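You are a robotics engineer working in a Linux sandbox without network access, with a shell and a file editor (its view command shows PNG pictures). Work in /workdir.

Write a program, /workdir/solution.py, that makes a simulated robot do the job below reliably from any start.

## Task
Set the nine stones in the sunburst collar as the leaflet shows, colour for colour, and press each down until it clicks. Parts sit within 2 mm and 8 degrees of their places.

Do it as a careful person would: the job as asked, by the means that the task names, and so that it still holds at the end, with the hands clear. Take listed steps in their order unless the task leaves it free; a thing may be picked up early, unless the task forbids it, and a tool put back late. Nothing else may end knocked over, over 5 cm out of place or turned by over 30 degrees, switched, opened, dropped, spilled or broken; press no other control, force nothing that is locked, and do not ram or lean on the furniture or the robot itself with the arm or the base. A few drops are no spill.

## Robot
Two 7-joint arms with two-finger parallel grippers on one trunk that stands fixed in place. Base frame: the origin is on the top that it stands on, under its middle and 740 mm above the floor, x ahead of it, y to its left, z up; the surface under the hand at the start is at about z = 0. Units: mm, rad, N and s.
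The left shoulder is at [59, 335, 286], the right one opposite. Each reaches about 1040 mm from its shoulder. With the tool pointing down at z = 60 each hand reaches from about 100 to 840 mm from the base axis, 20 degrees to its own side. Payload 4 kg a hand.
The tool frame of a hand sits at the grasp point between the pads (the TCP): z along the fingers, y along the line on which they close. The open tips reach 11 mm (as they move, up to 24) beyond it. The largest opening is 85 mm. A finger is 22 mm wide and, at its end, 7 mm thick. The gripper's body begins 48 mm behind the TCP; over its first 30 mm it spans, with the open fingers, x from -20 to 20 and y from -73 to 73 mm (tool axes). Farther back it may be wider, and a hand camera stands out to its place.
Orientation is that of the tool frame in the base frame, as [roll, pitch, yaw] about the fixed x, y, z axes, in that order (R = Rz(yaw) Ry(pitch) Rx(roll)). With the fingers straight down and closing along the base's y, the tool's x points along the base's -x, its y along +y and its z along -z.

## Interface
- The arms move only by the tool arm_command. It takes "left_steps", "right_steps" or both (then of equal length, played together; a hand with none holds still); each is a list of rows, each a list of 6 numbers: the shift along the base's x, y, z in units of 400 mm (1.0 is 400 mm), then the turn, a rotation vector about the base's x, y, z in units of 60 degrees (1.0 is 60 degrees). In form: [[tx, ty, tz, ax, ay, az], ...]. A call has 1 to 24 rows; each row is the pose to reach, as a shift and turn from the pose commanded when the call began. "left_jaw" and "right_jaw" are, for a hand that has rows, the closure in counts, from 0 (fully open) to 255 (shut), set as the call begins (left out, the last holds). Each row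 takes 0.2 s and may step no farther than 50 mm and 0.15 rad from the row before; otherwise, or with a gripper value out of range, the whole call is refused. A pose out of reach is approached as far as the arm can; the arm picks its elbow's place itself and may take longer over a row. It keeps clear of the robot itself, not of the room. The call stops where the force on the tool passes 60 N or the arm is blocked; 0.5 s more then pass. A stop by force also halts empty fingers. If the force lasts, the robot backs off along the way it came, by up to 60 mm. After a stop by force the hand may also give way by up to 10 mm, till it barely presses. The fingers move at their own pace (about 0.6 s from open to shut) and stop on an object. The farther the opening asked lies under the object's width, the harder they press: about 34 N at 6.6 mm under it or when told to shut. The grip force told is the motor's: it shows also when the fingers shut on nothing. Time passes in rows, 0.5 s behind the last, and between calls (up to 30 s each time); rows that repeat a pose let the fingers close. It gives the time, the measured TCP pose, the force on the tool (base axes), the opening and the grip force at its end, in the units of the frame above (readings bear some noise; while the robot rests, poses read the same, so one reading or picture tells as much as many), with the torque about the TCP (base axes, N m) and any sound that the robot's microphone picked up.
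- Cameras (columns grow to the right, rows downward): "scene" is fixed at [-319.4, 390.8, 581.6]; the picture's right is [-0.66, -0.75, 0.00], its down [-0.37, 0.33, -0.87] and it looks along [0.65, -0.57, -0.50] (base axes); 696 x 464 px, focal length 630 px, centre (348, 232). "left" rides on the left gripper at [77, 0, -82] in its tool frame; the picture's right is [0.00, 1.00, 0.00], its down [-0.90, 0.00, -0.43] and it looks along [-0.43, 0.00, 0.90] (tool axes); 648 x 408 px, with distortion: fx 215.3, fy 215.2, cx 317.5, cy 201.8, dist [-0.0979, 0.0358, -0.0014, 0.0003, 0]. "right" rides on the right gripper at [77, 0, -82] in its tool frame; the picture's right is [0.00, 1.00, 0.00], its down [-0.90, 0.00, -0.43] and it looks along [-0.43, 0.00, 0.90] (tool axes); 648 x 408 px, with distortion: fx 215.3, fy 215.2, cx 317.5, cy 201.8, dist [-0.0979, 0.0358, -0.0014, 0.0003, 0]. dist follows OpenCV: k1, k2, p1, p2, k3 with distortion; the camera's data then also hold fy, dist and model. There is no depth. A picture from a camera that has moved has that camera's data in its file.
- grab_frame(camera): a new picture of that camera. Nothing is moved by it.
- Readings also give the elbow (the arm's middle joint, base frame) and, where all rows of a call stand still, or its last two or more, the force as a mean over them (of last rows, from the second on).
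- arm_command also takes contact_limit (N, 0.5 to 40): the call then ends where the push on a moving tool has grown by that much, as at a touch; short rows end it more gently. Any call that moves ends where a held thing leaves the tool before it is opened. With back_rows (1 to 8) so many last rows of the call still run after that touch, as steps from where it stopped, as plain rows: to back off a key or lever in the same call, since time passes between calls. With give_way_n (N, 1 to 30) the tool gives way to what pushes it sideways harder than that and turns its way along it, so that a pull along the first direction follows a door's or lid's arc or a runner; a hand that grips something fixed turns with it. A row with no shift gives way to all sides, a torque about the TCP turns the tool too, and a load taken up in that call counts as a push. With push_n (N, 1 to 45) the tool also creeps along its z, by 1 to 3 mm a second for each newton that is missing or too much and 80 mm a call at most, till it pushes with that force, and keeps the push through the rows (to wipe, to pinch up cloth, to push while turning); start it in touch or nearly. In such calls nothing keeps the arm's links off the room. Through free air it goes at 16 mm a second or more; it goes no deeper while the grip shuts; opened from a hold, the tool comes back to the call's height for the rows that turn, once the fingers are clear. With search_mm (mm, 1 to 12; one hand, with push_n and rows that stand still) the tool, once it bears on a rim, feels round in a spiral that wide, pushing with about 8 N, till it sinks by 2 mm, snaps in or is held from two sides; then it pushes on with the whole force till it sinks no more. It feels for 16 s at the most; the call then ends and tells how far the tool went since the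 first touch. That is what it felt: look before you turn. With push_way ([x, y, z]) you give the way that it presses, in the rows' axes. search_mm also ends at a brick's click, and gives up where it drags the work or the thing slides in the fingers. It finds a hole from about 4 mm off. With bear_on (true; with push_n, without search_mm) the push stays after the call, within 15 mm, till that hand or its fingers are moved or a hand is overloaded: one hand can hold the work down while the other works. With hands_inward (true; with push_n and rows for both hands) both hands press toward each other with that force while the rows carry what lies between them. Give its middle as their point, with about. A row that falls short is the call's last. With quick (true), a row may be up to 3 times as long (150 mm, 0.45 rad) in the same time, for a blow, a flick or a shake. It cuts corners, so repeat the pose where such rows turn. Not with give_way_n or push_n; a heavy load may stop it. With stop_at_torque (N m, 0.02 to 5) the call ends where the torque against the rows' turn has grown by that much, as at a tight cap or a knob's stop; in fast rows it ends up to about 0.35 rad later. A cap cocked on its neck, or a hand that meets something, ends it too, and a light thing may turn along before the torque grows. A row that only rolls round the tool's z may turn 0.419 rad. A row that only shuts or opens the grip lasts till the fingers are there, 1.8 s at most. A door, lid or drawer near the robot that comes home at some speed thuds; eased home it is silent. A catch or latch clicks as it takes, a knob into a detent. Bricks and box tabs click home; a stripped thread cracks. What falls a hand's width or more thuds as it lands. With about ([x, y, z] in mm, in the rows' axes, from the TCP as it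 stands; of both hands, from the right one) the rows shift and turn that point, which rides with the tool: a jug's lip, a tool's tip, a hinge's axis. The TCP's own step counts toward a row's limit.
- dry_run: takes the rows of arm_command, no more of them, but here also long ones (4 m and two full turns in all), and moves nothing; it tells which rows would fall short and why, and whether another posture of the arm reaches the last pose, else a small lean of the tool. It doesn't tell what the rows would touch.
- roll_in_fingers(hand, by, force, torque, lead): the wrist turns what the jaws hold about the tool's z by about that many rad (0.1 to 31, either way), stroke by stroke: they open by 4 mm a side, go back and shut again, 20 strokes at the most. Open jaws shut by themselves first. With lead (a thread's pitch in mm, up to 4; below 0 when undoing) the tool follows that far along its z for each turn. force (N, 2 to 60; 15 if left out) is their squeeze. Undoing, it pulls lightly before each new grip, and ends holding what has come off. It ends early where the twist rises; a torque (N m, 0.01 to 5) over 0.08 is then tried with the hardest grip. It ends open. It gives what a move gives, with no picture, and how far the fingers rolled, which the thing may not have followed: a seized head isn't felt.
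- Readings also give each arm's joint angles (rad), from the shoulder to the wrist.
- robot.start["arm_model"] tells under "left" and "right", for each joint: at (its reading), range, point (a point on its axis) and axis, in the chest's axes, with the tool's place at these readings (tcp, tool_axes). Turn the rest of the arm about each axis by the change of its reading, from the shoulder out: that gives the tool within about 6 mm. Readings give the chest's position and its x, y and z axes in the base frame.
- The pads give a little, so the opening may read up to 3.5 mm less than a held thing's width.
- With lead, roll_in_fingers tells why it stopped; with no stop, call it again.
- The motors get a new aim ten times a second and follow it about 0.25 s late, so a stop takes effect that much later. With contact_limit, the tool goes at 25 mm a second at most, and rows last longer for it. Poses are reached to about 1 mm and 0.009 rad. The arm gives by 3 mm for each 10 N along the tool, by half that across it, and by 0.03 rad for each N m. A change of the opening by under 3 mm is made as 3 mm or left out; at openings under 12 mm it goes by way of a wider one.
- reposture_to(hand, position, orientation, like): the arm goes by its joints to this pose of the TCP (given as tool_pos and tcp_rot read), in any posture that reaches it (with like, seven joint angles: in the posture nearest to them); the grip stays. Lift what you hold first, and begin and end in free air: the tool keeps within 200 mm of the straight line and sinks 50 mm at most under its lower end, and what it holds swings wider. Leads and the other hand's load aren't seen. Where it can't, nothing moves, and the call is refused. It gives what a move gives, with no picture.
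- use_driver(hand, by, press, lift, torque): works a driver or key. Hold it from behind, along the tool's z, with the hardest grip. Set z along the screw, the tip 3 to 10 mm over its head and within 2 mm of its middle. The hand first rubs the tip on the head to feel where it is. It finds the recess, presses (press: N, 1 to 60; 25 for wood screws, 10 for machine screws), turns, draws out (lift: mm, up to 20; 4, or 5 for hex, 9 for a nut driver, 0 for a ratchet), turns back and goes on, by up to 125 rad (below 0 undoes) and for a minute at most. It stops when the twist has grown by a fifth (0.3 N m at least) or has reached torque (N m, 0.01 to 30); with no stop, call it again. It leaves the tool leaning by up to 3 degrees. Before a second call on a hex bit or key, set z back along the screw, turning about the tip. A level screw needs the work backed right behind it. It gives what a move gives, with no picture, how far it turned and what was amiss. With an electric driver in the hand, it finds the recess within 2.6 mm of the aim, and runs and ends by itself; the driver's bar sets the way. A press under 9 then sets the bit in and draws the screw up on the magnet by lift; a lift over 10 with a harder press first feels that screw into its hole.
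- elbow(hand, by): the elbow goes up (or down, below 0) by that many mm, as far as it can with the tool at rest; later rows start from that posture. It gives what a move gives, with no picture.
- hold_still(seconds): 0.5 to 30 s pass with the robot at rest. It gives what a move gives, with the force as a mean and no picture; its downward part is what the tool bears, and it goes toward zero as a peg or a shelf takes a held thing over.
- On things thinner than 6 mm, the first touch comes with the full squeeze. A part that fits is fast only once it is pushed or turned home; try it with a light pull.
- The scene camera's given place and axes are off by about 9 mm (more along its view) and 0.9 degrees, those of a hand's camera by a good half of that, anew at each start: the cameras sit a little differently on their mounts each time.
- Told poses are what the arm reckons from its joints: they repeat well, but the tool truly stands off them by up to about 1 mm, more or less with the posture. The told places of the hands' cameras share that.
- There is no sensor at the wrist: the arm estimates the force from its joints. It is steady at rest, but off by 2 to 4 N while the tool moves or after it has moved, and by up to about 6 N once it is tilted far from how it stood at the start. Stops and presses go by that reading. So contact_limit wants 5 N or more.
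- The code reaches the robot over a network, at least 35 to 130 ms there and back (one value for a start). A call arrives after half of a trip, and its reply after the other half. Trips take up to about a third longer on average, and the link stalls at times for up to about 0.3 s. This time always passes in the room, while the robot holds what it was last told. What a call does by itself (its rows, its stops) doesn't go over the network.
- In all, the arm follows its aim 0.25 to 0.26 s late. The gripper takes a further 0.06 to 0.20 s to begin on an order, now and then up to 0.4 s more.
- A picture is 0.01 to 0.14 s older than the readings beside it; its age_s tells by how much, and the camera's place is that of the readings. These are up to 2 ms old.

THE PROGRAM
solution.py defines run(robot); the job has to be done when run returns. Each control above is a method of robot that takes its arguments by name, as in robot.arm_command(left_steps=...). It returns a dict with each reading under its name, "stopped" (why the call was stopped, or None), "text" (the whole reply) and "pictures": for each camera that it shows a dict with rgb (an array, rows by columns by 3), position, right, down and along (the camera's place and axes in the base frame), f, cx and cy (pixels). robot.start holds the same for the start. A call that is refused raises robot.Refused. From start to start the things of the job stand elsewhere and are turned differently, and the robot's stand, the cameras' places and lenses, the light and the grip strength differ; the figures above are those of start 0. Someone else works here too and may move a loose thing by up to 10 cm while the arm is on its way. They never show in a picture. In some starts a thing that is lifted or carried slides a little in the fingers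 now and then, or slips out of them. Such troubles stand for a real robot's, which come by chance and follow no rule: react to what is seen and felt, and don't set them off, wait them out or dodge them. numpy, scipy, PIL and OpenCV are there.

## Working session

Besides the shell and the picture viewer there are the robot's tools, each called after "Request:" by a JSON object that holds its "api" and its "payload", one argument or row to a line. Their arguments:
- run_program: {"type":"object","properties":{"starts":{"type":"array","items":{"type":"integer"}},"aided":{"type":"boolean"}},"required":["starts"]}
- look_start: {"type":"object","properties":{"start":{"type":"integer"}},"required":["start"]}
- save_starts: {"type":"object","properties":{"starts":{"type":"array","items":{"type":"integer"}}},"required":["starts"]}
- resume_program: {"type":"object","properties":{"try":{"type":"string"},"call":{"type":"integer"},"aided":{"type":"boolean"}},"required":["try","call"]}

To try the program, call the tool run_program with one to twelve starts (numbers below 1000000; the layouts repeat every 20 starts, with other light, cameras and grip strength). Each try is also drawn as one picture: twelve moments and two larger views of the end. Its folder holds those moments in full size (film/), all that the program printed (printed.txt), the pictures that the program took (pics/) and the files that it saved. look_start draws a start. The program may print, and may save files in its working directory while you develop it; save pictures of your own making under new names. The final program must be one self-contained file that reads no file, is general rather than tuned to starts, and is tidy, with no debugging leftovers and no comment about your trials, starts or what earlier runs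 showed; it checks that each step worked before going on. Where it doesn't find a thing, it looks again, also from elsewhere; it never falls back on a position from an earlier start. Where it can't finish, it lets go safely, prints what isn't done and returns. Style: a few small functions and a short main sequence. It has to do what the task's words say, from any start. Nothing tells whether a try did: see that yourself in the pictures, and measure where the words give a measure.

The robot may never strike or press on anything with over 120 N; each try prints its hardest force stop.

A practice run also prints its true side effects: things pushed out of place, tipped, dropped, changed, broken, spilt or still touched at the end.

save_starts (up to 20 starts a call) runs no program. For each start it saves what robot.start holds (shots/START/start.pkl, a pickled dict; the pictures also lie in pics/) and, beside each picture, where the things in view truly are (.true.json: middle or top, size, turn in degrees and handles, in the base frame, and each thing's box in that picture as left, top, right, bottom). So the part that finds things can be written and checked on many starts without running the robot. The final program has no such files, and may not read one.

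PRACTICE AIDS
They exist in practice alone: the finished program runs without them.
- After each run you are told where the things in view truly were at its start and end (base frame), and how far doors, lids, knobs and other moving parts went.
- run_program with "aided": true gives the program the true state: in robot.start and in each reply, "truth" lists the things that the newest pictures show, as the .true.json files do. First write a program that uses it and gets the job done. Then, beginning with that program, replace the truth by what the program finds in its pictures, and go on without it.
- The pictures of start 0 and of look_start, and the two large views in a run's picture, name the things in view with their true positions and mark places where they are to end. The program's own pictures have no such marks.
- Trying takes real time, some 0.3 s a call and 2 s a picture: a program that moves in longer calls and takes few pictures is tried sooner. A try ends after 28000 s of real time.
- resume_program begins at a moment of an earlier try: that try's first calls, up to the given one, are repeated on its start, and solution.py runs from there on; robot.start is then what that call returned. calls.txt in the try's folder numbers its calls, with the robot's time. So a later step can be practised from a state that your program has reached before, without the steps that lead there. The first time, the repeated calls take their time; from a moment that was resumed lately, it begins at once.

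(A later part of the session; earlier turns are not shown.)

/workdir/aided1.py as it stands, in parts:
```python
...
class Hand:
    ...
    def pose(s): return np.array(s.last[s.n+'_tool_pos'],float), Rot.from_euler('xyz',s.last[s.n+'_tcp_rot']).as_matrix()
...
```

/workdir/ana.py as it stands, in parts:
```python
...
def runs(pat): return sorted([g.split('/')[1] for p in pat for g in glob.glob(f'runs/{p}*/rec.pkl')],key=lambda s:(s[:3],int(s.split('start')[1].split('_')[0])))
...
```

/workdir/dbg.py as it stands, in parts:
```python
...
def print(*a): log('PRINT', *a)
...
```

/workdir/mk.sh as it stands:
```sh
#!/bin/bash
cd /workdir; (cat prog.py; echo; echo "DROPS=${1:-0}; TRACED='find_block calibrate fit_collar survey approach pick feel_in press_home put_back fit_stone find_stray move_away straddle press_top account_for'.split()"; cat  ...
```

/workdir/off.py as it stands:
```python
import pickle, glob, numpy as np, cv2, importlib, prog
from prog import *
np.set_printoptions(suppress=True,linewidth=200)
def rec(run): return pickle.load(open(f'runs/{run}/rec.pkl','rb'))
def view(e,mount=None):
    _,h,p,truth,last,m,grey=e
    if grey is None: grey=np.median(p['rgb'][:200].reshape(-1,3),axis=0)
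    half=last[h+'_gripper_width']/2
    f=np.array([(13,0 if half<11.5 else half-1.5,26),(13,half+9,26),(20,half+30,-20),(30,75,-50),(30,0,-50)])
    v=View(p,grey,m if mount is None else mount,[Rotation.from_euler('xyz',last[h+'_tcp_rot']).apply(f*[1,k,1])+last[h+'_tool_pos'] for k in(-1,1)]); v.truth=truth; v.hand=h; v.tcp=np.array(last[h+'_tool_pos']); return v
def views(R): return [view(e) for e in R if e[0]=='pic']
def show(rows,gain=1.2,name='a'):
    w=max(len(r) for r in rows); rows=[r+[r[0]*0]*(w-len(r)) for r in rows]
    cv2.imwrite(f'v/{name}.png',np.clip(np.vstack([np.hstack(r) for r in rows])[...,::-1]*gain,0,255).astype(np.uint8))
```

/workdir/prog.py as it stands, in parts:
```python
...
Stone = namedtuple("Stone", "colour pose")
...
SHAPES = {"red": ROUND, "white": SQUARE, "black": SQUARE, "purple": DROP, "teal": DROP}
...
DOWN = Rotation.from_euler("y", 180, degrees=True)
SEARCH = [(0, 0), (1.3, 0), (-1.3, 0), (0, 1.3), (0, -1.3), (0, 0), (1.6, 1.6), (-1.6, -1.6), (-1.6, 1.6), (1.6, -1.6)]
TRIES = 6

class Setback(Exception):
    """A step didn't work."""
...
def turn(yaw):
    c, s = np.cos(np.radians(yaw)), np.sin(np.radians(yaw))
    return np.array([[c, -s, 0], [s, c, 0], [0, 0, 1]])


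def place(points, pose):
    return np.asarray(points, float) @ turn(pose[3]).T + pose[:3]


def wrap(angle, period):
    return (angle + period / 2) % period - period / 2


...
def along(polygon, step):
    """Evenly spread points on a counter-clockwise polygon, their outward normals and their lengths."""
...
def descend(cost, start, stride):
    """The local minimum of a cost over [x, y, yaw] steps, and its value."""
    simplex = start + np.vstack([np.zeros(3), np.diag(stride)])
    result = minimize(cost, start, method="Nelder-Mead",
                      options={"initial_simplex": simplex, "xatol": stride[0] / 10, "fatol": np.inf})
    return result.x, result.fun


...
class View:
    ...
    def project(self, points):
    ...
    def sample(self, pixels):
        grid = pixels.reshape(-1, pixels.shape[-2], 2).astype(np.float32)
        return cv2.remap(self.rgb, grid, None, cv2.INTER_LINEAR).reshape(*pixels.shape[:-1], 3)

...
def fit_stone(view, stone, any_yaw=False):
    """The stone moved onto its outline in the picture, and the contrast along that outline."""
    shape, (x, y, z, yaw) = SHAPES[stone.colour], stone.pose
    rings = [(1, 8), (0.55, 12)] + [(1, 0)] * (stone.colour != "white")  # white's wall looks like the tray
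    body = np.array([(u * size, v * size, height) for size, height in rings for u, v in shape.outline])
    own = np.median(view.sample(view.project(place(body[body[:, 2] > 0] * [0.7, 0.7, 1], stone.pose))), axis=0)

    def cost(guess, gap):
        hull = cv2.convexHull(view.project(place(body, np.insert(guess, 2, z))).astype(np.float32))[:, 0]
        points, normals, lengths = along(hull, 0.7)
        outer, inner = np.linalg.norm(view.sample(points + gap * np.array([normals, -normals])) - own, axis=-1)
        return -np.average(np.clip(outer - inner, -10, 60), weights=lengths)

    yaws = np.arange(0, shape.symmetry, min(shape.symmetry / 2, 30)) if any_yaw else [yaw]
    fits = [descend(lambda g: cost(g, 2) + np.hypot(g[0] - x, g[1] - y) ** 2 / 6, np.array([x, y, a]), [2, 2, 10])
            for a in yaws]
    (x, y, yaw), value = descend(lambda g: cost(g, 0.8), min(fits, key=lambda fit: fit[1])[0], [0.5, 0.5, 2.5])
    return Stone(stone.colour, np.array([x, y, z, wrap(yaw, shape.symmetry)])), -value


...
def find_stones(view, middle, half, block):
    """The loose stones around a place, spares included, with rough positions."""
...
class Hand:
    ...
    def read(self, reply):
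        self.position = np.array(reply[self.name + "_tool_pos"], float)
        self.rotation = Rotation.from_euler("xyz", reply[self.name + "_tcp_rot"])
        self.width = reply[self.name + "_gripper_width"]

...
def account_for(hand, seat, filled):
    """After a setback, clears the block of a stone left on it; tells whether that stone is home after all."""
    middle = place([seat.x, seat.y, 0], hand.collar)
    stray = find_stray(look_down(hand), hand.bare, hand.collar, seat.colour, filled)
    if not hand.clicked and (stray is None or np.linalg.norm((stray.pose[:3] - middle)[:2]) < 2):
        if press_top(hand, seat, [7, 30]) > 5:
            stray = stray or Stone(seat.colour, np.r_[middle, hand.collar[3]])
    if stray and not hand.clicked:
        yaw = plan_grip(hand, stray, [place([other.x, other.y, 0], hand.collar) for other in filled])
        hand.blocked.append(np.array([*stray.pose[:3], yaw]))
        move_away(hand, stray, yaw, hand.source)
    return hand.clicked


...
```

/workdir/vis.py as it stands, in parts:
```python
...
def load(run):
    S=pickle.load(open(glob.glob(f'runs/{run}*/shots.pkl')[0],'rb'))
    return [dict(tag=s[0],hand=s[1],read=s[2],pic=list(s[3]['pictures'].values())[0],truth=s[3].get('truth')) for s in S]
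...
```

View /workdir/v/a.png

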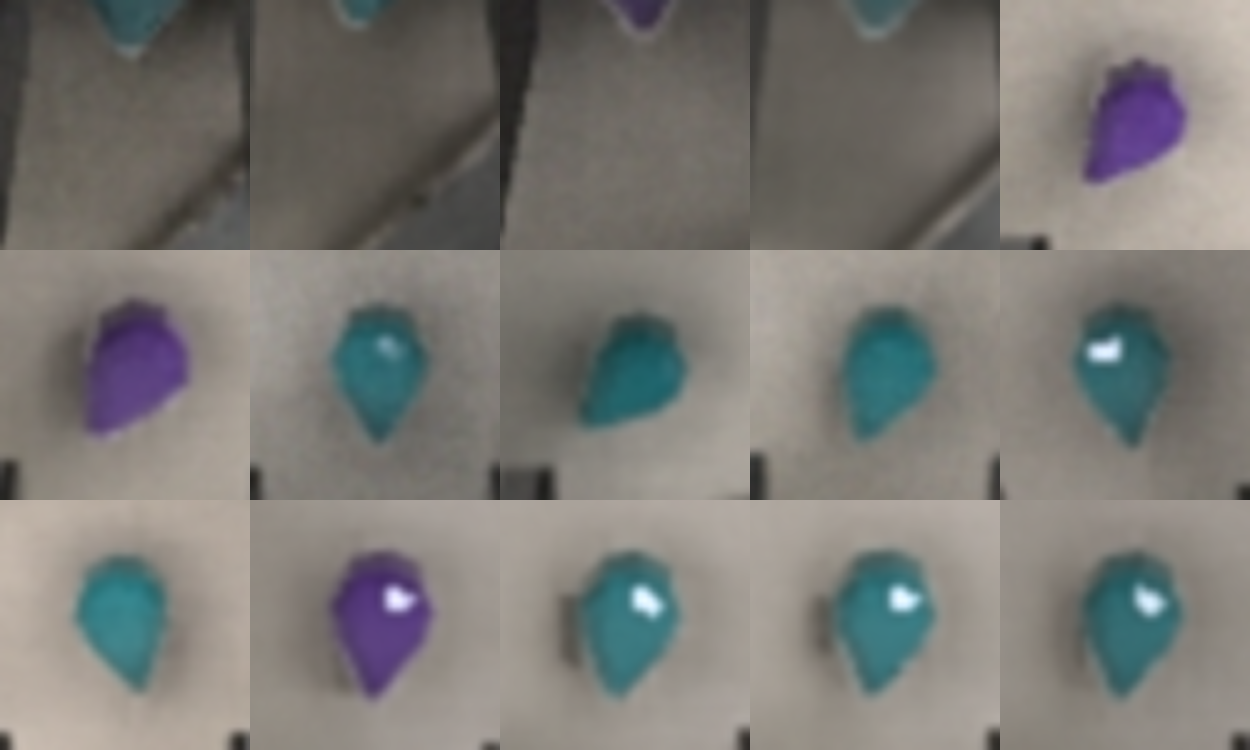

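```bash
cd /workdir && cat > t17.py <<'E'
from off import *
import itertools
from multiprocessing import Pool
C=pickle.load(open('drops.pkl','rb'))
def fit(view, stone, rings, feat, gap2, clipv):
    shape, (x, y, z, yaw) = SHAPES[stone.colour], stone.pose
    body = np.array([(u * size, v * size, height) for size, height in rings for u, v in shape.outline])
    own = np.median(feat(view.sample(view.project(place(body[body[:, 2] > 0] * [0.7, 0.7, 1], stone.pose)))), axis=0)
    def cost(guess, gap):
        hull = cv2.convexHull(view.project(place(body, np.insert(guess, 2, z))).astype(np.float32))[:, 0]
        points, normals, lengths = along(hull, 0.7)
        outer, inner = np.linalg.norm(feat(view.sample(points + gap * np.array([normals, -normals]))) - own, axis=-1)
        return -np.average(np.clip(outer - inner, -10, clipv), weights=lengths)
    g=descend(lambda g: cost(g, 2) + np.hypot(g[0] - x, g[1] - y) ** 2 / 6, np.array([x, y, yaw]), [2, 2, 10])[0]
    return descend(lambda g: cost(g, gap2), g, [0.5, 0.5, 2.5])[0]
F={'rgb':lambda c:c,'chroma':lambda c:150*c/(c.mean(-1,keepdims=True)+15),'diff':lambda c:2*(c-c.mean(-1,keepdims=True)),
   'mix':lambda c:2*(c-.75*c.mean(-1,keepdims=True))}
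RG={'all':[(1,8),(.55,12),(1,0)],'top':[(1,8),(.55,12)],'mid':[(1,8),(.55,12),(1,4)]}
def job(k):
    E=[]
    for run,pic,col,src,g,T in C:
        v=view(pic); ty=T['yaw']+90; ty=ty+180*(abs(wrap(ty-src[3]-g[2],360))>90)
        r=fit(v,Stone(col,np.array([src[0],src[1],3.8,src[3]+g[2]])),RG[k[1]],F[k[0]],k[2],60)
        d=(np.r_[r[:2]-T['centre'][:2],0])@turn(src[3]); E.append((d[0],d[1],wrap(r[2]-ty,360)))
    E=np.array(E); return k,E.mean(0).round(2),E.std(0).round(2),(abs(E[:,2])>4).sum(),abs(E[:,2]).max().round(1)
with Pool(4) as p:
    for r in p.map(job,list(itertools.product(F,RG,(.8,1.3)))): print(*r)
E
nproc; time python t17.py
```

```text
2
('rgb', 'all', 0.8) [-0.14 -0.09  0.19] [0.67 0.64 3.38] 20 14.1
('rgb', 'all', 1.3) [-0.17 -0.07  0.22] [0.67 0.64 3.3 ] 19 14.0
('rgb', 'top', 0.8) [-0.67  0.09 -0.08] [1.48 1.07 8.89] 114 30.4
('rgb', 'top', 1.3) [-0.85  0.07  0.13] [1.56 1.11 9.37] 119 29.5
('rgb', 'mid', 0.8) [-1.54  0.02  2.58] [1.25 1.03 6.61] 68 28.1
('rgb', 'mid', 1.3) [-1.73 -0.03  2.38] [1.08 1.02 6.18] 54 26.3
('chroma', 'all', 0.8) [0.49 0.02 0.08] [0.65 0.6  1.26] 2 4.4
('chroma', 'all', 1.3) [0.57 0.04 0.02] [0.64 0.61 1.31] 0 4.0
('chroma', 'top', 0.8) [-1.09  0.02  0.13] [0.96 0.82 4.  ] 28 19.0
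('chroma', 'top', 1.3) [-1.32  0.02  0.35] [0.93 0.84 4.17] 37 19.7
('chroma', 'mid', 0.8) [0.24 0.03 0.12] [0.92 0.62 1.84] 5 11.7
('chroma', 'mid', 1.3) [ 0.1   0.04 -0.07] [0.89 0.65 1.8 ] 8 9.4
('diff', 'all', 0.8) [0.51 0.01 0.07] [0.65 0.6  1.1 ] 0 3.6
('diff', 'all', 1.3) [ 0.55  0.02 -0.08] [0.65 0.6  1.09] 0 3.4
('diff', 'top', 0.8) [-0.99  0.07  0.23] [0.7  0.61 2.17] 14 7.1
('diff', 'top', 1.3) [-1.03  0.07  0.09] [0.68 0.62 1.91] 7 7.1
('diff', 'mid', 0.8) [ 0.56  0.02 -0.3 ] [0.94 0.61 1.38] 2 8.3
('diff', 'mid', 1.3) [ 0.41  0.04 -0.26] [0.85 0.61 1.26] 1 6.5
('mix', 'all', 0.8) [ 0.27 -0.03  0.12] [0.66 0.59 1.09] 0 3.9
('mix', 'all', 1.3) [ 0.34  0.   -0.  ] [0.66 0.59 1.13] 0 3.2
('mix', 'top', 0.8) [-1.05  0.05  0.14] [0.76 0.62 2.78] 20 13.5
('mix', 'top', 1.3) [-1.16  0.08  0.04] [0.77 0.63 2.4 ] 11 12.8
('mix', 'mid', 0.8) [ 0.27 -0.01  0.04] [0.79 0.61 1.44] 2 9.9
('mix', 'mid', 1.3) [ 0.1   0.02 -0.12] [0.84 0.62 1.57] 3 8.4
real	0m42.578s
user	1m23.406s
sys	0m0.305s
```

```bash
cd /workdir && python - <<'E'
s=open('prog.py').read()
old=s[s.index('    own = np.median(view.sample(view.project(place(body[body'):s.index('    yaws = np.arange(0, shape.symmetry')]
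new='''    tone = np.eye(3) if stone.colour in ("white", "black") else 2 * np.eye(3) - 0.5  # plays shadows down
    own = np.median(view.sample(view.project(place(body[body[:, 2] > 0] * [0.7, 0.7, 1], stone.pose))), axis=0)

    def cost(guess, gap):
        hull = cv2.convexHull(view.project(place(body, np.insert(guess, 2, z))).astype(np.float32))[:, 0]
        points, normals, lengths = along(hull, 0.7)
        outer, inner = np.linalg.norm((view.sample(points + gap * np.array([normals, -normals])) - own) @ tone, axis=-1)
        return -np.average(np.clip(outer - inner, -10, 60), weights=lengths)

'''
open('prog.py','w').write(s.replace(old,new))
E
python t14.py 016 017
cat > t18.py <<'E'
from off import *
from ana import runs
import sys
E={}
for run in runs(sys.argv[1:]):
    pic=None
    for e in rec(run):
        if e[0]=='pic': pic=e
        if e[0]=='pick' and pic[3]:
            col=e[1][0][0]; src=np.array(e[2][0]); T=min([t for t in pic[3] if t['name'].endswith('stone')],key=lambda t:np.hypot(*(np.array(t['centre'][:2])-src[:2])))
            v=view(pic); S=[s for s in find_stones(v,src,40,np.array([1e3,0,30,0])) if s.colour==col]
            if not S: print('miss',run,col); continue
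            s,c=fit_stone(v,min(S,key=lambda s:np.hypot(*(s.pose-src)[:2])),True)
            d=(np.r_[s.pose[:2]-T['centre'][:2],0])@turn(src[3]); E.setdefault(col,[]).append((d[0],d[1],wrap(s.pose[3]-T['yaw']-90,min(180,SHAPES[col].symmetry)),c,abs(wrap(s.pose[3]-src[3]-e[2][2],SHAPES[col].symmetry))>90))
for k,a in E.items():
    a=np.array(a); print(k,len(a),'mean',a.mean(0).round(2),'sd',a.std(0).round(2),'max',abs(a).max(0).round(1),'min c',a[:,3].min().round(1))
E
python t18.py 016 017
```

```text
red 24 mean [ 0.1  0.3 -0.3 -0.1 -0.3  0.3 19.2] sd [0.8 0.7 0.6 1.2 6.9 0.6 2.3]
    [ 2.1  0.2  0.1 -0.  -0.1  0.9 14.6]
white 24 mean [-0.2  1.3 -0.4 -0.1 -1.3  0.3 19.5] sd [0.8 1.1 1.3 0.8 5.7 0.9 3.2]
black 47 mean [-0.1 -0.3  1.6 -0.2  3.5  0.2 20.6] sd [0.8 0.8 1.5 0.6 3.  0.6 2.7]
    [-2.3  0.4  1.9 -1.1  4.4  0.5 18.7]
purple 50 mean [ 0.2 -0.8 -0.  -1.   1.   0.2  9.2] sd [0.8 0.6 0.6 3.1 4.1 0.5 1.4]
    [-0.6 -0.3  0.9 -9.1 15.4 -0.3 11. ]
    [ 0.4 -0.7 -1.  -6.9 -2.2  1.1 12.7]
    [ 0.4 -0.8  0.2 -7.6 -0.4 -0.5  9.1]
    [  0.8  -1.7  -0.6 -12.1   3.7  -0.3   7.7]
    [-0.3 -0.6 -0.6 -9.   2.7 -0.5  9.8]
    [ 2.1 -2.1 -0.2  1.5 -1.   0.4  7.2]
teal 77 mean [ 0.3 -0.6 -0.  -0.9  0.2  0.3 12.8] sd [0.8 0.8 0.6 3.2 2.4 0.5 4.1]
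    [ 1.5 -1.  -0.4 -5.9  2.7  0.8 13.8]
    [ 0.8 -2.  -0.  -7.6 -1.2 -0.9 12.7]
    [-0.4  0.2 -0.4 -5.8 -0.2  0.7 14.5]
    [ 1.2 -1.8 -0.2 15.8 -4.5  1.3 11.5]
    [ 2.5 -1.4 -1.2  0.4 -1.4  1.5 11.3]
    [-0.4  0.4  0.3 -5.5 -2.9  0.7 10. ]
    [ 2.6 -0.5  0.8  1.6 -1.2  0.6 17.6]
    [  0.4  -0.9   1.  -12.2   3.4  -0.3  11.6]
    [-0.8 -0.6  0.4 -7.2  4.2  0.1 10.9]
    [ 0.6 -1.4  0.2 -5.3  3.   0.2 10.3]
miss 016_start34 red
miss 016_start34 white
miss 016_start34 black
miss 016_start34 black
miss 016_start34 purple
miss 016_start34 purple
miss 016_start34 teal
miss 016_start34 teal
miss 016_start34 teal
miss 016_start35 red
miss 016_start35 white
miss 016_start35 black
miss 016_start35 purple
miss 016_start35 purple
miss 016_start35 teal
miss 016_start35 teal
miss 016_start35 teal
miss 016_start36 red
miss 016_start36 white
miss 016_start36 black
miss 016_start36 black
miss 016_start36 purple
miss 016_start36 purple
miss 016_start36 teal
miss 016_start36 teal
miss 016_start36 teal
miss 016_start37 red
miss 016_start37 white
miss 016_start37 black
miss 016_start37 black
miss 016_start37 purple
miss 016_start37 purple
miss 016_start37 teal
miss 016_start37 teal
miss 016_start37 teal
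miss 016_start38 red
miss 016_start38 white
miss 016_start38 black
miss 016_start38 black
miss 016_start38 purple
miss 016_start38 purple
miss 016_start38 teal
miss 016_start38 teal
miss 016_start38 teal
miss 016_start39 red
miss 016_start39 white
miss 016_start39 black
miss 016_start39 black
miss 016_start39 purple
miss 016_start39 purple
miss 016_start39 teal
miss 016_start39 teal
miss 016_start39 teal
miss 016_start41 red
miss 016_start41 white
miss 016_start41 black
miss 016_start41 black
miss 016_start41 purple
miss 016_start41 purple
miss 016_start41 teal
miss 016_start41 teal
miss 016_start41 teal
miss 016_start43 red
miss 016_start43 white
miss 016_start43 black
miss 016_start43 black
miss 016_start43 purple
miss 016_start43 purple
miss 016_start43 purple
miss 016_start43 teal
miss 016_start43 teal
miss 016_start43 teal
miss 016_start44 red
miss 016_start44 white
miss 016_start44 black
miss 016_start44 black
miss 016_start44 purple
miss 016_start44 purple
miss 016_start44 teal
miss 016_start44 teal
miss 016_start44 teal
miss 016_start45 red
miss 016_start45 white
miss 016_start45 black
miss 016_start45 black
miss 016_start45 purple
miss 016_start45 purple
miss 016_start45 teal
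miss 016_start45 teal
miss 016_start45 teal
miss 016_start49 red
miss 016_start49 white
miss 016_start49 black
miss 016_start49 black
miss 016_start49 purple
miss 016_start49 purple
miss 016_start49 teal
miss 016_start49 teal
miss 016_start49 teal
miss 016_start52 red
miss 016_start52 white
miss 016_start52 black
miss 016_start52 black
miss 016_start52 purple
miss 016_start52 purple
miss 016_start52 teal
miss 016_start52 teal
miss 016_start52 teal
red 12 mean [-0.26 -0.46  1.23 28.73  0.  ] sd [0.81 0.62 2.48 3.35 0.  ] max [ 2.4  1.1  4.6 34.1  0. ] min c 22.2
white 12 mean [-0.34 -0.26 -0.88 40.74  0.  ] sd [0.66 0.58 0.93 5.39 0.  ] max [ 1.4  0.9  2.3 52.6  0. ] min c 31.9
black 24 mean [ 0.   -0.03  0.38 47.19  0.  ] sd [0.56 0.48 1.17 5.84 0.  ] max [ 1.2  1.   3.4 59.9  0. ] min c 37.8
purple 25 mean [ 0.2  -0.32  0.06 25.94  0.  ] sd [0.79 0.66 1.18 3.38 0.  ] max [ 2.   1.6  2.6 33.9  0. ] min c 20.1
teal 41 mean [ 0.18 -0.08  0.72 29.17  0.  ] sd [0.72 0.59 1.21 3.94 0.  ] max [ 1.8  1.4  4.2 38.1  0. ] min c 22.4
```

```bash
cd /workdir && python - <<'E'
s=open('prog.py').read()
s=s.replace('''SEARCH = [(0, 0), (1.3, 0), (-1.3, 0), (0, 1.3), (0, -1.3), (0, 0), (1.6, 1.6), (-1.6, -1.6), (-1.6, 1.6), (1.6, -1.6)]
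TRIES = 6''','''SEARCH = [(0, 0), (1.3, 0), (-1.3, 0), (0, 1.3), (0, -1.3), (0, 0), (2.8, 0), (-2.8, 0),
          (1.6, 1.6), (-1.6, -1.6), (-1.6, 1.6), (1.6, -1.6)]
TRIES = 8''')
s=s.replace('''for other in filled])
        hand.blocked.append''','''for other in filled])
        if yaw is None:
            raise Setback(f"the {seat.colour} stone lies out of reach")
        hand.blocked.append''')
open('prog.py','w').write(s)
E
./mk.sh 0
```

```text
(no output)
```

Request:
{"api": "run_program", "payload": {
  "starts": [70,71,72,73,74,75,76,77,78,79,80,81],
  "aided": true
}}

```text
start 70: the program ran to its end; ended at 350 s after 224 calls; force stops 0; side effects: none; picture: runs/018_start70/film.png
truly, at the start (base frame, mm): round stone middle [315.0, 254.0, 10.0], turned -106.0 degrees; square stone middle [374.0, -165.0, 10.0], turned -115.0 degrees; square stone middle [217.0, 234.0, 10.0], turned -48.0 degrees; square stone middle [274.0, -168.0, 10.0], turned -79.0 degrees; drop stone middle [273.0, -119.0, 10.0], turned -104.0 degrees; drop stone middle [257.0, 293.0, 10.0], turned -82.0 degrees; drop stone middle [323.0, -115.0, 10.0], turned -60.0 degrees; drop stone middle [324.0, -166.0, 10.0], turned -64.0 degrees; drop stone middle [208.0, 285.0, 10.0], turned -58.0 degrees; collar leaflet middle [565.0, 25.0, 133.0], turned -80.0 degrees; spare stone middle [375.0, -114.0, 10.0], turned -68.0 degrees; sunburst collar middle [311.0, 45.0, 27.0], turned -90.0 degrees; stone tray middle [323.0, -142.0, 5.0], turned -88.0 degrees; spare bead middle [365.0, -281.0, 11.0], turned -90.0 degrees; stone tray middle [261.0, 269.0, 5.0], turned -78.0 degrees; ribbed bead middle [315.0, -281.0, 8.0], turned -90.0 degrees
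truly, at the end (base frame, mm): round stone middle [344.0, 44.0, 33.0], turned -89.0 degrees; square stone middle [326.0, 16.0, 33.0], turned -89.0 degrees; square stone middle [310.0, 44.0, 33.0], turned -89.0 degrees; square stone middle [326.0, 73.0, 33.0], turned -89.0 degrees; drop stone middle [284.0, 44.0, 33.0], turned -90.0 degrees; drop stone middle [296.0, 7.0, 33.0], turned -90.0 degrees; drop stone middle [326.0, -16.0, 33.0], turned -90.0 degrees; drop stone middle [295.0, 81.0, 33.0], turned -90.0 degrees; drop stone middle [325.0, 104.0, 33.0], turned -90.0 degrees; charm bar middle [310.0, -442.0, 94.0], turned -90.0 degrees; sunburst collar middle [311.0, 44.0, 27.0], turned -90.0 degrees; collar leaflet middle [565.0, 25.0, 133.0], turned -80.0 degrees; spare stone middle [375.0, -115.0, 10.0], turned -68.0 degrees; barrel bead middle [315.0, -551.0, 10.0], turned -90.0 degrees; stone tray middle [323.0, -143.0, 5.0], turned -88.0 degrees; bead tray middle [315.0, -575.0, 5.0], turned -90.0 degrees

start 71: the program ran to its end; ended at 405 s after 287 calls; force stops 0; side effects: none; picture: runs/018_start71/film.png
truly, at the start (base frame, mm): round stone middle [289.0, 168.0, 10.0], turned -85.0 degrees; square stone middle [382.0, -211.0, 10.0], turned -110.0 degrees; square stone middle [204.0, 115.0, 10.0], turned -28.0 degrees; square stone middle [282.0, -223.0, 10.0], turned -74.0 degrees; drop stone middle [278.0, -174.0, 10.0], turned -99.0 degrees; drop stone middle [221.0, 185.0, 10.0], turned -62.0 degrees; drop stone middle [327.0, -166.0, 10.0], turned -55.0 degrees; drop stone middle [333.0, -216.0, 10.0], turned -59.0 degrees; drop stone middle [178.0, 159.0, 10.0], turned -37.0 degrees; spare stone middle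 [379.0, -160.0, 10.0], turned -63.0 degrees; collar leaflet middle [546.0, 50.0, 133.0], turned -93.0 degrees; stone tray middle [329.0, -192.0, 5.0], turned -83.0 degrees; sunburst collar middle [311.0, -5.0, 27.0], turned -90.0 degrees; spare bead middle [365.0, -331.0, 11.0], turned -90.0 degrees; ribbed bead middle [315.0, -331.0, 8.0], turned -90.0 degrees; ring bead middle [365.0, -379.0, 8.0], turned -90.0 degrees
truly, at the end (base frame, mm): round stone middle [344.0, -5.0, 33.0], turned -93.0 degrees; square stone middle [326.0, -33.0, 33.0], turned -91.0 degrees; square stone middle [310.0, -5.0, 33.0], turned -1.0 degrees; square stone middle [326.0, 24.0, 33.0], turned -91.0 degrees; drop stone middle [284.0, -5.0, 33.0], turned -91.0 degrees; drop stone middle [295.0, -41.0, 33.0], turned -90.0 degrees; drop stone middle [325.0, -65.0, 33.0], turned -89.0 degrees; drop stone middle [295.0, 32.0, 33.0], turned -91.0 degrees; drop stone middle [326.0, 55.0, 33.0], turned -91.0 degrees; charm bar middle [310.0, -492.0, 94.0], turned -90.0 degrees; sunburst collar middle [311.0, -5.0, 27.0], turned -90.0 degrees; collar leaflet middle [546.0, 50.0, 133.0], turned -93.0 degrees; barrel bead middle [265.0, -379.0, 10.0], turned -90.0 degrees; loop nut middle [265.0, -601.0, 17.0], turned -65.0 degrees; spare bead middle [315.0, -379.0, 10.0], turned -90.0 degrees; spare stone middle [246.0, 142.0, 10.0], turned -73.0 degrees

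start 72: the program ran to its end; ended at 328 s after 226 calls; force stops 0; side effects: none; picture: runs/018_start72/film.png
truly, at the start (base frame, mm): round stone middle [213.0, 143.0, 10.0], turned -89.0 degrees; square stone middle [291.0, -279.0, 10.0], turned -120.0 degrees; square stone middle [124.0, 97.0, 10.0], turned -32.0 degrees; square stone middle [191.0, -273.0, 10.0], turned -84.0 degrees; drop stone middle [195.0, -224.0, 10.0], turned -109.0 degrees; drop stone middle [146.0, 165.0, 10.0], turned -66.0 degrees; drop stone middle [245.0, -225.0, 10.0], turned -65.0 degrees; drop stone middle [242.0, -275.0, 10.0], turned -69.0 degrees; drop stone middle [101.0, 142.0, 10.0], turned -42.0 degrees; collar leaflet middle [475.0, -62.0, 133.0], turned -86.0 degrees; charm leaflet middle [459.0, -540.0, 133.0], turned -90.0 degrees; sunburst collar middle [211.0, -55.0, 27.0], turned -90.0 degrees; spare stone middle [168.0, 120.0, 10.0], turned -77.0 degrees; spare stone middle [297.0, -228.0, 10.0], turned -73.0 degrees; stone tray middle [157.0, 142.0, 5.0], turned -62.0 degrees; spare bead middle [265.0, -381.0, 11.0], turned -90.0 degrees
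truly, at the end (base frame, mm): round stone middle [245.0, -56.0, 33.0], turned -89.0 degrees; square stone middle [226.0, -84.0, 33.0], turned -89.0 degrees; square stone middle [211.0, -56.0, 33.0], turned 0.0 degrees; square stone middle [226.0, -27.0, 33.0], turned 1.0 degrees; drop stone middle [184.0, -56.0, 33.0], turned -90.0 degrees; drop stone middle [196.0, -93.0, 33.0], turned -89.0 degrees; drop stone middle [226.0, -116.0, 33.0], turned -90.0 degrees; drop stone middle [195.0, -19.0, 33.0], turned -90.0 degrees; drop stone middle [225.0, 4.0, 33.0], turned -89.0 degrees; collar leaflet middle [475.0, -62.0, 133.0], turned -86.0 degrees; charm bar middle [210.0, -542.0, 94.0], turned -90.0 degrees; sunburst collar middle [211.0, -56.0, 27.0], turned -89.0 degrees; charm leaflet middle [459.0, -540.0, 133.0], turned -90.0 degrees; ring bead middle [265.0, -429.0, 8.0], turned -90.0 degrees; spare bead middle [215.0, -429.0, 10.0], turned -90.0 degrees; spare bead middle [265.0, -381.0, 11.0], turned -90.0 degrees

start 73: the program ran to its end; ended at 451 s after 299 calls; force stops 0; side effects: none; picture: runs/018_start73/film.png
truly, at the start (base frame, mm): round stone middle [311.0, 266.0, 10.0], turned -106.0 degrees; square stone middle [203.0, -155.0, 10.0], turned -114.0 degrees; square stone middle [213.0, 246.0, 10.0], turned -49.0 degrees; square stone middle [103.0, -161.0, 10.0], turned -78.0 degrees; drop stone middle [101.0, -111.0, 10.0], turned -103.0 degrees; drop stone middle [253.0, 305.0, 10.0], turned -82.0 degrees; drop stone middle [151.0, -106.0, 10.0], turned -58.0 degrees; drop stone middle [154.0, -157.0, 10.0], turned -63.0 degrees; drop stone middle [204.0, 296.0, 10.0], turned -58.0 degrees; collar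 leaflet middle [493.0, 118.0, 133.0], turned -89.0 degrees; sunburst collar middle [261.0, 45.0, 27.0], turned -90.0 degrees; spare stone middle [203.0, -104.0, 10.0], turned -67.0 degrees; spare stone middle [262.0, 256.0, 10.0], turned -94.0 degrees; stone tray middle [257.0, 280.0, 5.0], turned -79.0 degrees; stone tray middle [151.0, -133.0, 5.0], turned -87.0 degrees; spare bead middle [315.0, -281.0, 11.0], turned -90.0 degrees
truly, at the end (base frame, mm): round stone middle [294.0, 45.0, 33.0], turned -119.0 degrees; square stone middle [275.0, 73.0, 33.0], turned -88.0 degrees; square stone middle [260.0, 44.0, 33.0], turned -90.0 degrees; square stone middle [276.0, 16.0, 33.0], turned -88.0 degrees; drop stone middle [234.0, 44.0, 33.0], turned -89.0 degrees; drop stone middle [246.0, 7.0, 33.0], turned -90.0 degrees; drop stone middle [277.0, -16.0, 33.0], turned -89.0 degrees; drop stone middle [245.0, 81.0, 33.0], turned -90.0 degrees; drop stone middle [275.0, 105.0, 33.0], turned -88.0 degrees; charm bar middle [260.0, -442.0, 94.0], turned -90.0 degrees; sunburst collar middle [261.0, 44.0, 27.0], turned -89.0 degrees; collar leaflet middle [493.0, 118.0, 133.0], turned -89.0 degrees; barrel bead middle [265.0, -551.0, 10.0], turned -90.0 degrees; bead tray middle [265.0, -575.0, 5.0], turned -90.0 degrees; spare stone middle [203.0, -104.0, 10.0], turned -67.0 degrees; charm leaflet middle [509.0, -440.0, 133.0], turned -90.0 degrees

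start 74: the program ran to its end; ended at 331 s after 227 calls; force stops 0; side effects: none; picture: runs/018_start74/film.png
truly, at the start (base frame, mm): round stone middle [306.0, 186.0, 10.0], turned -80.0 degrees; square stone middle [332.0, -211.0, 10.0], turned -116.0 degrees; square stone middle [226.0, 126.0, 10.0], turned -23.0 degrees; square stone middle [232.0, -212.0, 10.0], turned -80.0 degrees; drop stone middle [232.0, -163.0, 10.0], turned -105.0 degrees; drop stone middle [237.0, 196.0, 10.0], turned -57.0 degrees; drop stone middle [282.0, -160.0, 10.0], turned -61.0 degrees; drop stone middle [283.0, -210.0, 10.0], turned -65.0 degrees; drop stone middle [196.0, 167.0, 10.0], turned -32.0 degrees; spare stone middle [334.0, -160.0, 10.0], turned -69.0 degrees; collar leaflet middle [586.0, 63.0, 133.0], turned -84.0 degrees; sunburst collar middle [311.0, -5.0, 27.0], turned -90.0 degrees; stone tray middle [281.0, -187.0, 5.0], turned -89.0 degrees; spare bead middle [365.0, -331.0, 11.0], turned -90.0 degrees; ribbed bead middle [315.0, -331.0, 8.0], turned -90.0 degrees; ring bead middle [365.0, -379.0, 8.0], turned -90.0 degrees
truly, at the end (base frame, mm): round stone middle [345.0, -6.0, 33.0], turned -60.0 degrees; square stone middle [326.0, -34.0, 33.0], turned -90.0 degrees; square stone middle [311.0, -6.0, 33.0], turned 1.0 degrees; square stone middle [326.0, 23.0, 33.0], turned -90.0 degrees; drop stone middle [284.0, -6.0, 33.0], turned -91.0 degrees; drop stone middle [296.0, -43.0, 33.0], turned -90.0 degrees; drop stone middle [326.0, -66.0, 33.0], turned -90.0 degrees; drop stone middle [295.0, 31.0, 33.0], turned -90.0 degrees; drop stone middle [326.0, 54.0, 33.0], turned -90.0 degrees; charm bar middle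 [310.0, -492.0, 94.0], turned -90.0 degrees; sunburst collar middle [311.0, -6.0, 27.0], turned -90.0 degrees; barrel bead middle [265.0, -379.0, 10.0], turned -90.0 degrees; loop nut middle [265.0, -601.0, 17.0], turned -65.0 degrees; spare bead middle [315.0, -379.0, 10.0], turned -90.0 degrees; spare stone middle [334.0, -161.0, 10.0], turned -69.0 degrees; collar leaflet middle [586.0, 63.0, 133.0], turned -84.0 degrees

start 75: the program ran to its end; ended at 334 s after 224 calls; force stops 0; side effects: none; picture: runs/018_start75/film.png
truly, at the start (base frame, mm): round stone middle [322.0, 140.0, 10.0], turned -115.0 degrees; square stone middle [354.0, -212.0, 10.0], turned -114.0 degrees; square stone middle [222.0, 136.0, 10.0], turned -58.0 degrees; square stone middle [254.0, -218.0, 10.0], turned -78.0 degrees; drop stone middle [253.0, -169.0, 10.0], turned -103.0 degrees; drop stone middle [272.0, 187.0, 10.0], turned -91.0 degrees; drop stone middle [302.0, -164.0, 10.0], turned -59.0 degrees; drop stone middle [305.0, -214.0, 10.0], turned -63.0 degrees; drop stone middle [221.0, 187.0, 10.0], turned -67.0 degrees; collar leaflet middle [571.0, -35.0, 133.0], turned -100.0 degrees; spare stone middle [354.0, -161.0, 10.0], turned -67.0 degrees; sunburst collar middle [311.0, -5.0, 27.0], turned -90.0 degrees; stone tray middle [303.0, -190.0, 5.0], turned -87.0 degrees; spare bead middle [365.0, -331.0, 11.0], turned -90.0 degrees; spare stone middle [272.0, 138.0, 10.0], turned -103.0 degrees; stone tray middle [271.0, 163.0, 5.0], turned -88.0 degrees
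truly, at the end (base frame, mm): round stone middle [345.0, -5.0, 33.0], turned -121.0 degrees; square stone middle [326.0, -34.0, 33.0], turned -89.0 degrees; square stone middle [311.0, -6.0, 33.0], turned -90.0 degrees; square stone middle [326.0, 23.0, 33.0], turned -89.0 degrees; drop stone middle [284.0, -6.0, 33.0], turned -90.0 degrees; drop stone middle [296.0, -42.0, 33.0], turned -90.0 degrees; drop stone middle [326.0, -66.0, 33.0], turned -89.0 degrees; drop stone middle [295.0, 31.0, 33.0], turned -92.0 degrees; drop stone middle [326.0, 55.0, 33.0], turned -90.0 degrees; charm bar middle [310.0, -492.0, 94.0], turned -90.0 degrees; sunburst collar middle [311.0, -6.0, 27.0], turned -90.0 degrees; collar leaflet middle [571.0, -35.0, 133.0], turned -100.0 degrees; barrel bead middle [265.0, -379.0, 10.0], turned -90.0 degrees; spare stone middle [272.0, 138.0, 10.0], turned -103.0 degrees; spare bead middle [315.0, -379.0, 10.0], turned -90.0 degrees; loop nut middle [265.0, -601.0, 17.0], turned -65.0 degrees

start 76: the program ran to its end; ended at 336 s after 228 calls; force stops 0; side effects: none; picture: runs/018_start76/film.png
truly, at the start (base frame, mm): round stone middle [322.0, 143.0, 10.0], turned -122.0 degrees; square stone middle [374.0, -201.0, 10.0], turned -114.0 degrees; square stone middle [223.0, 152.0, 10.0], turned -65.0 degrees; square stone middle [274.0, -207.0, 10.0], turned -77.0 degrees; drop stone middle [272.0, -158.0, 10.0], turned -102.0 degrees; drop stone middle [278.0, 197.0, 10.0], turned -99.0 degrees; drop stone middle [322.0, -153.0, 10.0], turned -58.0 degrees; drop stone middle [325.0, -203.0, 10.0], turned -63.0 degrees; drop stone middle [228.0, 203.0, 10.0], turned -74.0 degrees; collar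 leaflet middle [533.0, -15.0, 133.0], turned -91.0 degrees; spare stone middle [374.0, -150.0, 10.0], turned -67.0 degrees; stone tray middle [323.0, -179.0, 5.0], turned -87.0 degrees; sunburst collar middle [311.0, -5.0, 27.0], turned -90.0 degrees; spare bead middle [365.0, -331.0, 11.0], turned -90.0 degrees; ribbed bead middle [315.0, -331.0, 8.0], turned -90.0 degrees; ring bead middle [365.0, -379.0, 8.0], turned -90.0 degrees
truly, at the end (base frame, mm): round stone middle [344.0, -6.0, 33.0], turned -119.0 degrees; square stone middle [326.0, -34.0, 33.0], turned -89.0 degrees; square stone middle [310.0, -6.0, 33.0], turned -89.0 degrees; square stone middle [326.0, 23.0, 33.0], turned -89.0 degrees; drop stone middle [284.0, -6.0, 33.0], turned -91.0 degrees; drop stone middle [296.0, -43.0, 33.0], turned -90.0 degrees; drop stone middle [326.0, -66.0, 33.0], turned -90.0 degrees; drop stone middle [295.0, 31.0, 33.0], turned -90.0 degrees; drop stone middle [325.0, 54.0, 33.0], turned -88.0 degrees; charm bar middle [310.0, -492.0, 94.0], turned -90.0 degrees; sunburst collar middle [311.0, -6.0, 27.0], turned -89.0 degrees; collar leaflet middle [533.0, -15.0, 133.0], turned -91.0 degrees; barrel bead middle [265.0, -379.0, 10.0], turned -90.0 degrees; loop nut middle [265.0, -601.0, 17.0], turned -65.0 degrees; spare bead middle [315.0, -379.0, 10.0], turned -90.0 degrees; spare stone middle [375.0, -151.0, 10.0], turned -67.0 degrees

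start 77: the program ran to its end; ended at 373 s after 267 calls; force stops 0; side effects: none; picture: runs/018_start77/film.png
truly, at the start (base frame, mm): round stone middle [254.0, 178.0, 10.0], turned -98.0 degrees; square stone middle [384.0, -231.0, 10.0], turned -119.0 degrees; square stone middle [159.0, 144.0, 10.0], turned -40.0 degrees; square stone middle [284.0, -228.0, 10.0], turned -83.0 degrees; drop stone middle [287.0, -179.0, 10.0], turned -108.0 degrees; drop stone middle [191.0, 208.0, 10.0], turned -74.0 degrees; drop stone middle [336.0, -178.0, 10.0], turned -63.0 degrees; drop stone middle [335.0, -228.0, 10.0], turned -68.0 degrees; drop stone middle [143.0, 193.0, 10.0], turned -50.0 degrees; collar leaflet middle [574.0, 59.0, 133.0], turned -101.0 degrees; spare stone middle [389.0, -180.0, 10.0], turned -72.0 degrees; stone tray middle [335.0, -204.0, 5.0], turned -92.0 degrees; spare bead middle [365.0, -331.0, 11.0], turned -90.0 degrees; sunburst collar middle [311.0, -5.0, 27.0], turned -90.0 degrees; spare stone middle [206.0, 161.0, 10.0], turned -85.0 degrees; ring bead middle [365.0, -379.0, 8.0], turned -90.0 degrees
truly, at the end (base frame, mm): round stone middle [345.0, -5.0, 33.0], turned -89.0 degrees; square stone middle [326.0, -34.0, 33.0], turned -90.0 degrees; square stone middle [311.0, -5.0, 33.0], turned -1.0 degrees; square stone middle [327.0, 23.0, 33.0], turned -89.0 degrees; drop stone middle [284.0, -5.0, 33.0], turned -91.0 degrees; drop stone middle [296.0, -42.0, 33.0], turned -90.0 degrees; drop stone middle [326.0, -65.0, 33.0], turned -90.0 degrees; drop stone middle [296.0, 31.0, 33.0], turned -91.0 degrees; drop stone middle [326.0, 55.0, 33.0], turned -91.0 degrees; charm bar middle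 [310.0, -492.0, 94.0], turned -90.0 degrees; sunburst collar middle [311.0, -5.0, 27.0], turned -90.0 degrees; barrel bead middle [265.0, -379.0, 10.0], turned -90.0 degrees; collar leaflet middle [574.0, 59.0, 133.0], turned -101.0 degrees; spare bead middle [315.0, -379.0, 10.0], turned -90.0 degrees; drum bead middle [265.0, -331.0, 12.0], turned -90.0 degrees; ring bead middle [365.0, -379.0, 8.0], turned -90.0 degrees

start 78: the program ran to its end; ended at 432 s after 292 calls; force stops 0; side effects: none; picture: runs/018_start78/film.png
truly, at the start (base frame, mm): round stone middle [388.0, 174.0, 10.0], turned -122.0 degrees; square stone middle [286.0, -217.0, 10.0], turned -111.0 degrees; square stone middle [289.0, 183.0, 10.0], turned -65.0 degrees; square stone middle [187.0, -228.0, 10.0], turned -75.0 degrees; drop stone middle [183.0, -179.0, 10.0], turned -100.0 degrees; drop stone middle [344.0, 228.0, 10.0], turned -99.0 degrees; drop stone middle [232.0, -171.0, 10.0], turned -56.0 degrees; drop stone middle [237.0, -221.0, 10.0], turned -60.0 degrees; drop stone middle [294.0, 234.0, 10.0], turned -74.0 degrees; collar leaflet middle [584.0, 53.0, 133.0], turned -88.0 degrees; spare stone middle [338.0, 179.0, 10.0], turned -110.0 degrees; stone tray middle [341.0, 203.0, 5.0], turned -95.0 degrees; sunburst collar middle [311.0, -5.0, 27.0], turned -90.0 degrees; spare stone middle [284.0, -166.0, 10.0], turned -64.0 degrees; stone tray middle [234.0, -198.0, 5.0], turned -84.0 degrees; spare bead middle [365.0, -331.0, 11.0], turned -90.0 degrees
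truly, at the end (base frame, mm): round stone middle [345.0, -5.0, 33.0], turned -120.0 degrees; square stone middle [326.0, -33.0, 33.0], turned -90.0 degrees; square stone middle [311.0, -5.0, 33.0], turned -90.0 degrees; square stone middle [326.0, 24.0, 33.0], turned -90.0 degrees; drop stone middle [326.0, 55.0, 33.0], turned -90.0 degrees; drop stone middle [296.0, 32.0, 33.0], turned -90.0 degrees; drop stone middle [284.0, -5.0, 33.0], turned -91.0 degrees; drop stone middle [295.0, -41.0, 33.0], turned -92.0 degrees; drop stone middle [326.0, -65.0, 33.0], turned -91.0 degrees; sunburst collar middle [311.0, -5.0, 27.0], turned -90.0 degrees; collar leaflet middle [584.0, 53.0, 133.0], turned -88.0 degrees; spare stone middle [284.0, -168.0, 10.0], turned -64.0 degrees; spare stone middle [339.0, 180.0, 10.0], turned -110.0 degrees; polishing cloth middle [209.0, 653.0, 16.0], its own corners [[124.0, 687.0, 1.0], [104.0, 605.0, 2.0], [274.0, 655.0, 1.0], [245.0, 778.0, 1.0]], 32% lying open; stone tray middle [342.0, 205.0, 5.0], turned -95.0 degrees; stone tray middle [234.0, -200.0, 5.0], turned -84.0 degrees

start 79: the program ran to its end; ended at 334 s after 224 calls; force stops 0; side effects: none; picture: runs/018_start79/film.png
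truly, at the start (base frame, mm): round stone middle [312.0, 175.0, 10.0], turned -127.0 degrees; square stone middle [368.0, -236.0, 10.0], turned -124.0 degrees; square stone middle [213.0, 193.0, 10.0], turned -70.0 degrees; square stone middle [269.0, -224.0, 10.0], turned -87.0 degrees; drop stone middle [276.0, -175.0, 10.0], turned -113.0 degrees; drop stone middle [272.0, 233.0, 10.0], turned -104.0 degrees; drop stone middle [325.0, -179.0, 10.0], turned -68.0 degrees; drop stone middle [320.0, -229.0, 10.0], turned -73.0 degrees; drop stone middle [223.0, 243.0, 10.0], turned -79.0 degrees; collar leaflet middle [585.0, 79.0, 133.0], turned -102.0 degrees; stone tray middle [267.0, 208.0, 5.0], turned -100.0 degrees; spare stone middle [262.0, 184.0, 10.0], turned -115.0 degrees; sunburst collar middle [311.0, -5.0, 27.0], turned -90.0 degrees; spare stone middle [377.0, -185.0, 10.0], turned -77.0 degrees; stone tray middle [322.0, -205.0, 5.0], turned -97.0 degrees; spare bead middle [365.0, -331.0, 11.0], turned -90.0 degrees
truly, at the end (base frame, mm): round stone middle [345.0, -6.0, 33.0], turned -120.0 degrees; square stone middle [326.0, -34.0, 33.0], turned -90.0 degrees; square stone middle [311.0, -6.0, 33.0], turned -90.0 degrees; square stone middle [326.0, 23.0, 33.0], turned -88.0 degrees; drop stone middle [284.0, -6.0, 33.0], turned -90.0 degrees; drop stone middle [296.0, -43.0, 33.0], turned -88.0 degrees; drop stone middle [326.0, -66.0, 33.0], turned -89.0 degrees; drop stone middle [295.0, 31.0, 33.0], turned -91.0 degrees; drop stone middle [326.0, 54.0, 33.0], turned -89.0 degrees; charm bar middle [310.0, -492.0, 94.0], turned -90.0 degrees; sunburst collar middle [311.0, -6.0, 27.0], turned -90.0 degrees; barrel bead middle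 [265.0, -379.0, 10.0], turned -90.0 degrees; spare bead middle [315.0, -379.0, 10.0], turned -90.0 degrees; barrel bead middle [315.0, -601.0, 10.0], turned -90.0 degrees; collar leaflet middle [585.0, 79.0, 133.0], turned -102.0 degrees; drum bead middle [265.0, -331.0, 12.0], turned -90.0 degrees

start 80: the program ran to its end; ended at 337 s after 229 calls; force stops 0; side effects: none; picture: runs/018_start80/film.png
truly, at the start (base frame, mm): round stone middle [365.0, 140.0, 10.0], turned -96.0 degrees; square stone middle [296.0, -271.0, 10.0], turned -115.0 degrees; square stone middle [272.0, 104.0, 10.0], turned -39.0 degrees; square stone middle [196.0, -275.0, 10.0], turned -79.0 degrees; drop stone middle [195.0, -226.0, 10.0], turned -104.0 degrees; drop stone middle [302.0, 169.0, 10.0], turned -73.0 degrees; drop stone middle [245.0, -221.0, 10.0], turned -59.0 degrees; drop stone middle [247.0, -272.0, 10.0], turned -64.0 degrees; drop stone middle [255.0, 152.0, 10.0], turned -48.0 degrees; collar leaflet middle [590.0, -22.0, 133.0], turned -80.0 degrees; spare stone middle [319.0, 122.0, 10.0], turned -84.0 degrees; sunburst collar middle [311.0, -55.0, 27.0], turned -90.0 degrees; spare stone middle [297.0, -220.0, 10.0], turned -68.0 degrees; stone tray middle [310.0, 145.0, 5.0], turned -69.0 degrees; stone tray middle [245.0, -248.0, 5.0], turned -88.0 degrees; spare bead middle [365.0, -381.0, 11.0], turned -90.0 degrees
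truly, at the end (base frame, mm): round stone middle [345.0, -56.0, 33.0], turned -91.0 degrees; square stone middle [326.0, -84.0, 33.0], turned -90.0 degrees; square stone middle [311.0, -55.0, 33.0], turned -1.0 degrees; square stone middle [327.0, -27.0, 33.0], turned 0.0 degrees; drop stone middle [284.0, -55.0, 33.0], turned -91.0 degrees; drop stone middle [295.0, -92.0, 33.0], turned -91.0 degrees; drop stone middle [326.0, -116.0, 33.0], turned -91.0 degrees; drop stone middle [296.0, -19.0, 33.0], turned -91.0 degrees; drop stone middle [327.0, 5.0, 33.0], turned -90.0 degrees; charm bar middle [310.0, -542.0, 94.0], turned -90.0 degrees; sunburst collar middle [311.0, -55.0, 27.0], turned -90.0 degrees; barrel bead middle [265.0, -429.0, 10.0], turned -90.0 degrees; spare stone middle [319.0, 122.0, 10.0], turned -84.0 degrees; spare bead middle [315.0, -429.0, 10.0], turned -90.0 degrees; drum bead middle [265.0, -381.0, 12.0], turned -90.0 degrees; bead tray middle [315.0, -405.0, 5.0], turned -90.0 degrees

start 81: the program ran to its end; ended at 380 s after 257 calls; force stops 0; side effects: none; picture: runs/018_start81/film.png
truly, at the start (base frame, mm): round stone middle [271.0, 194.0, 10.0], turned -127.0 degrees; square stone middle [235.0, -169.0, 10.0], turned -129.0 degrees; square stone middle [173.0, 211.0, 10.0], turned -70.0 degrees; square stone middle [137.0, -149.0, 10.0], turned -93.0 degrees; drop stone middle [148.0, -101.0, 10.0], turned -118.0 degrees; drop stone middle [232.0, 251.0, 10.0], turned -104.0 degrees; drop stone middle [197.0, -108.0, 10.0], turned -73.0 degrees; drop stone middle [187.0, -158.0, 10.0], turned -78.0 degrees; drop stone middle [183.0, 261.0, 10.0], turned -79.0 degrees; collar leaflet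 middle [521.0, 37.0, 133.0], turned -94.0 degrees; sunburst collar middle [261.0, 45.0, 27.0], turned -90.0 degrees; spare stone middle [248.0, -119.0, 10.0], turned -82.0 degrees; stone tray middle [191.0, -134.0, 5.0], turned -102.0 degrees; spare bead middle [315.0, -281.0, 11.0], turned -90.0 degrees; spare stone middle [222.0, 202.0, 10.0], turned -115.0 degrees; ribbed bead middle [265.0, -281.0, 8.0], turned -90.0 degrees
truly, at the end (base frame, mm): round stone middle [294.0, 45.0, 33.0], turned -120.0 degrees; square stone middle [276.0, 16.0, 33.0], turned -89.0 degrees; square stone middle [260.0, 44.0, 33.0], turned -90.0 degrees; square stone middle [276.0, 73.0, 33.0], turned -88.0 degrees; drop stone middle [234.0, 44.0, 33.0], turned -89.0 degrees; drop stone middle [246.0, 7.0, 33.0], turned -88.0 degrees; drop stone middle [277.0, -16.0, 33.0], turned -90.0 degrees; drop stone middle [245.0, 81.0, 33.0], turned -90.0 degrees; drop stone middle [275.0, 104.0, 33.0], turned -89.0 degrees; charm bar middle [260.0, -442.0, 94.0], turned -90.0 degrees; sunburst collar middle [261.0, 44.0, 27.0], turned -89.0 degrees; collar leaflet middle [521.0, 37.0, 133.0], turned -94.0 degrees; barrel bead middle [265.0, -551.0, 10.0], turned -90.0 degrees; loop nut middle [215.0, -551.0, 17.0], turned -65.0 degrees; barrel bead middle [315.0, -551.0, 11.0], turned -90.0 degrees; spare stone middle [248.0, -120.0, 10.0], turned -82.0 degrees
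```

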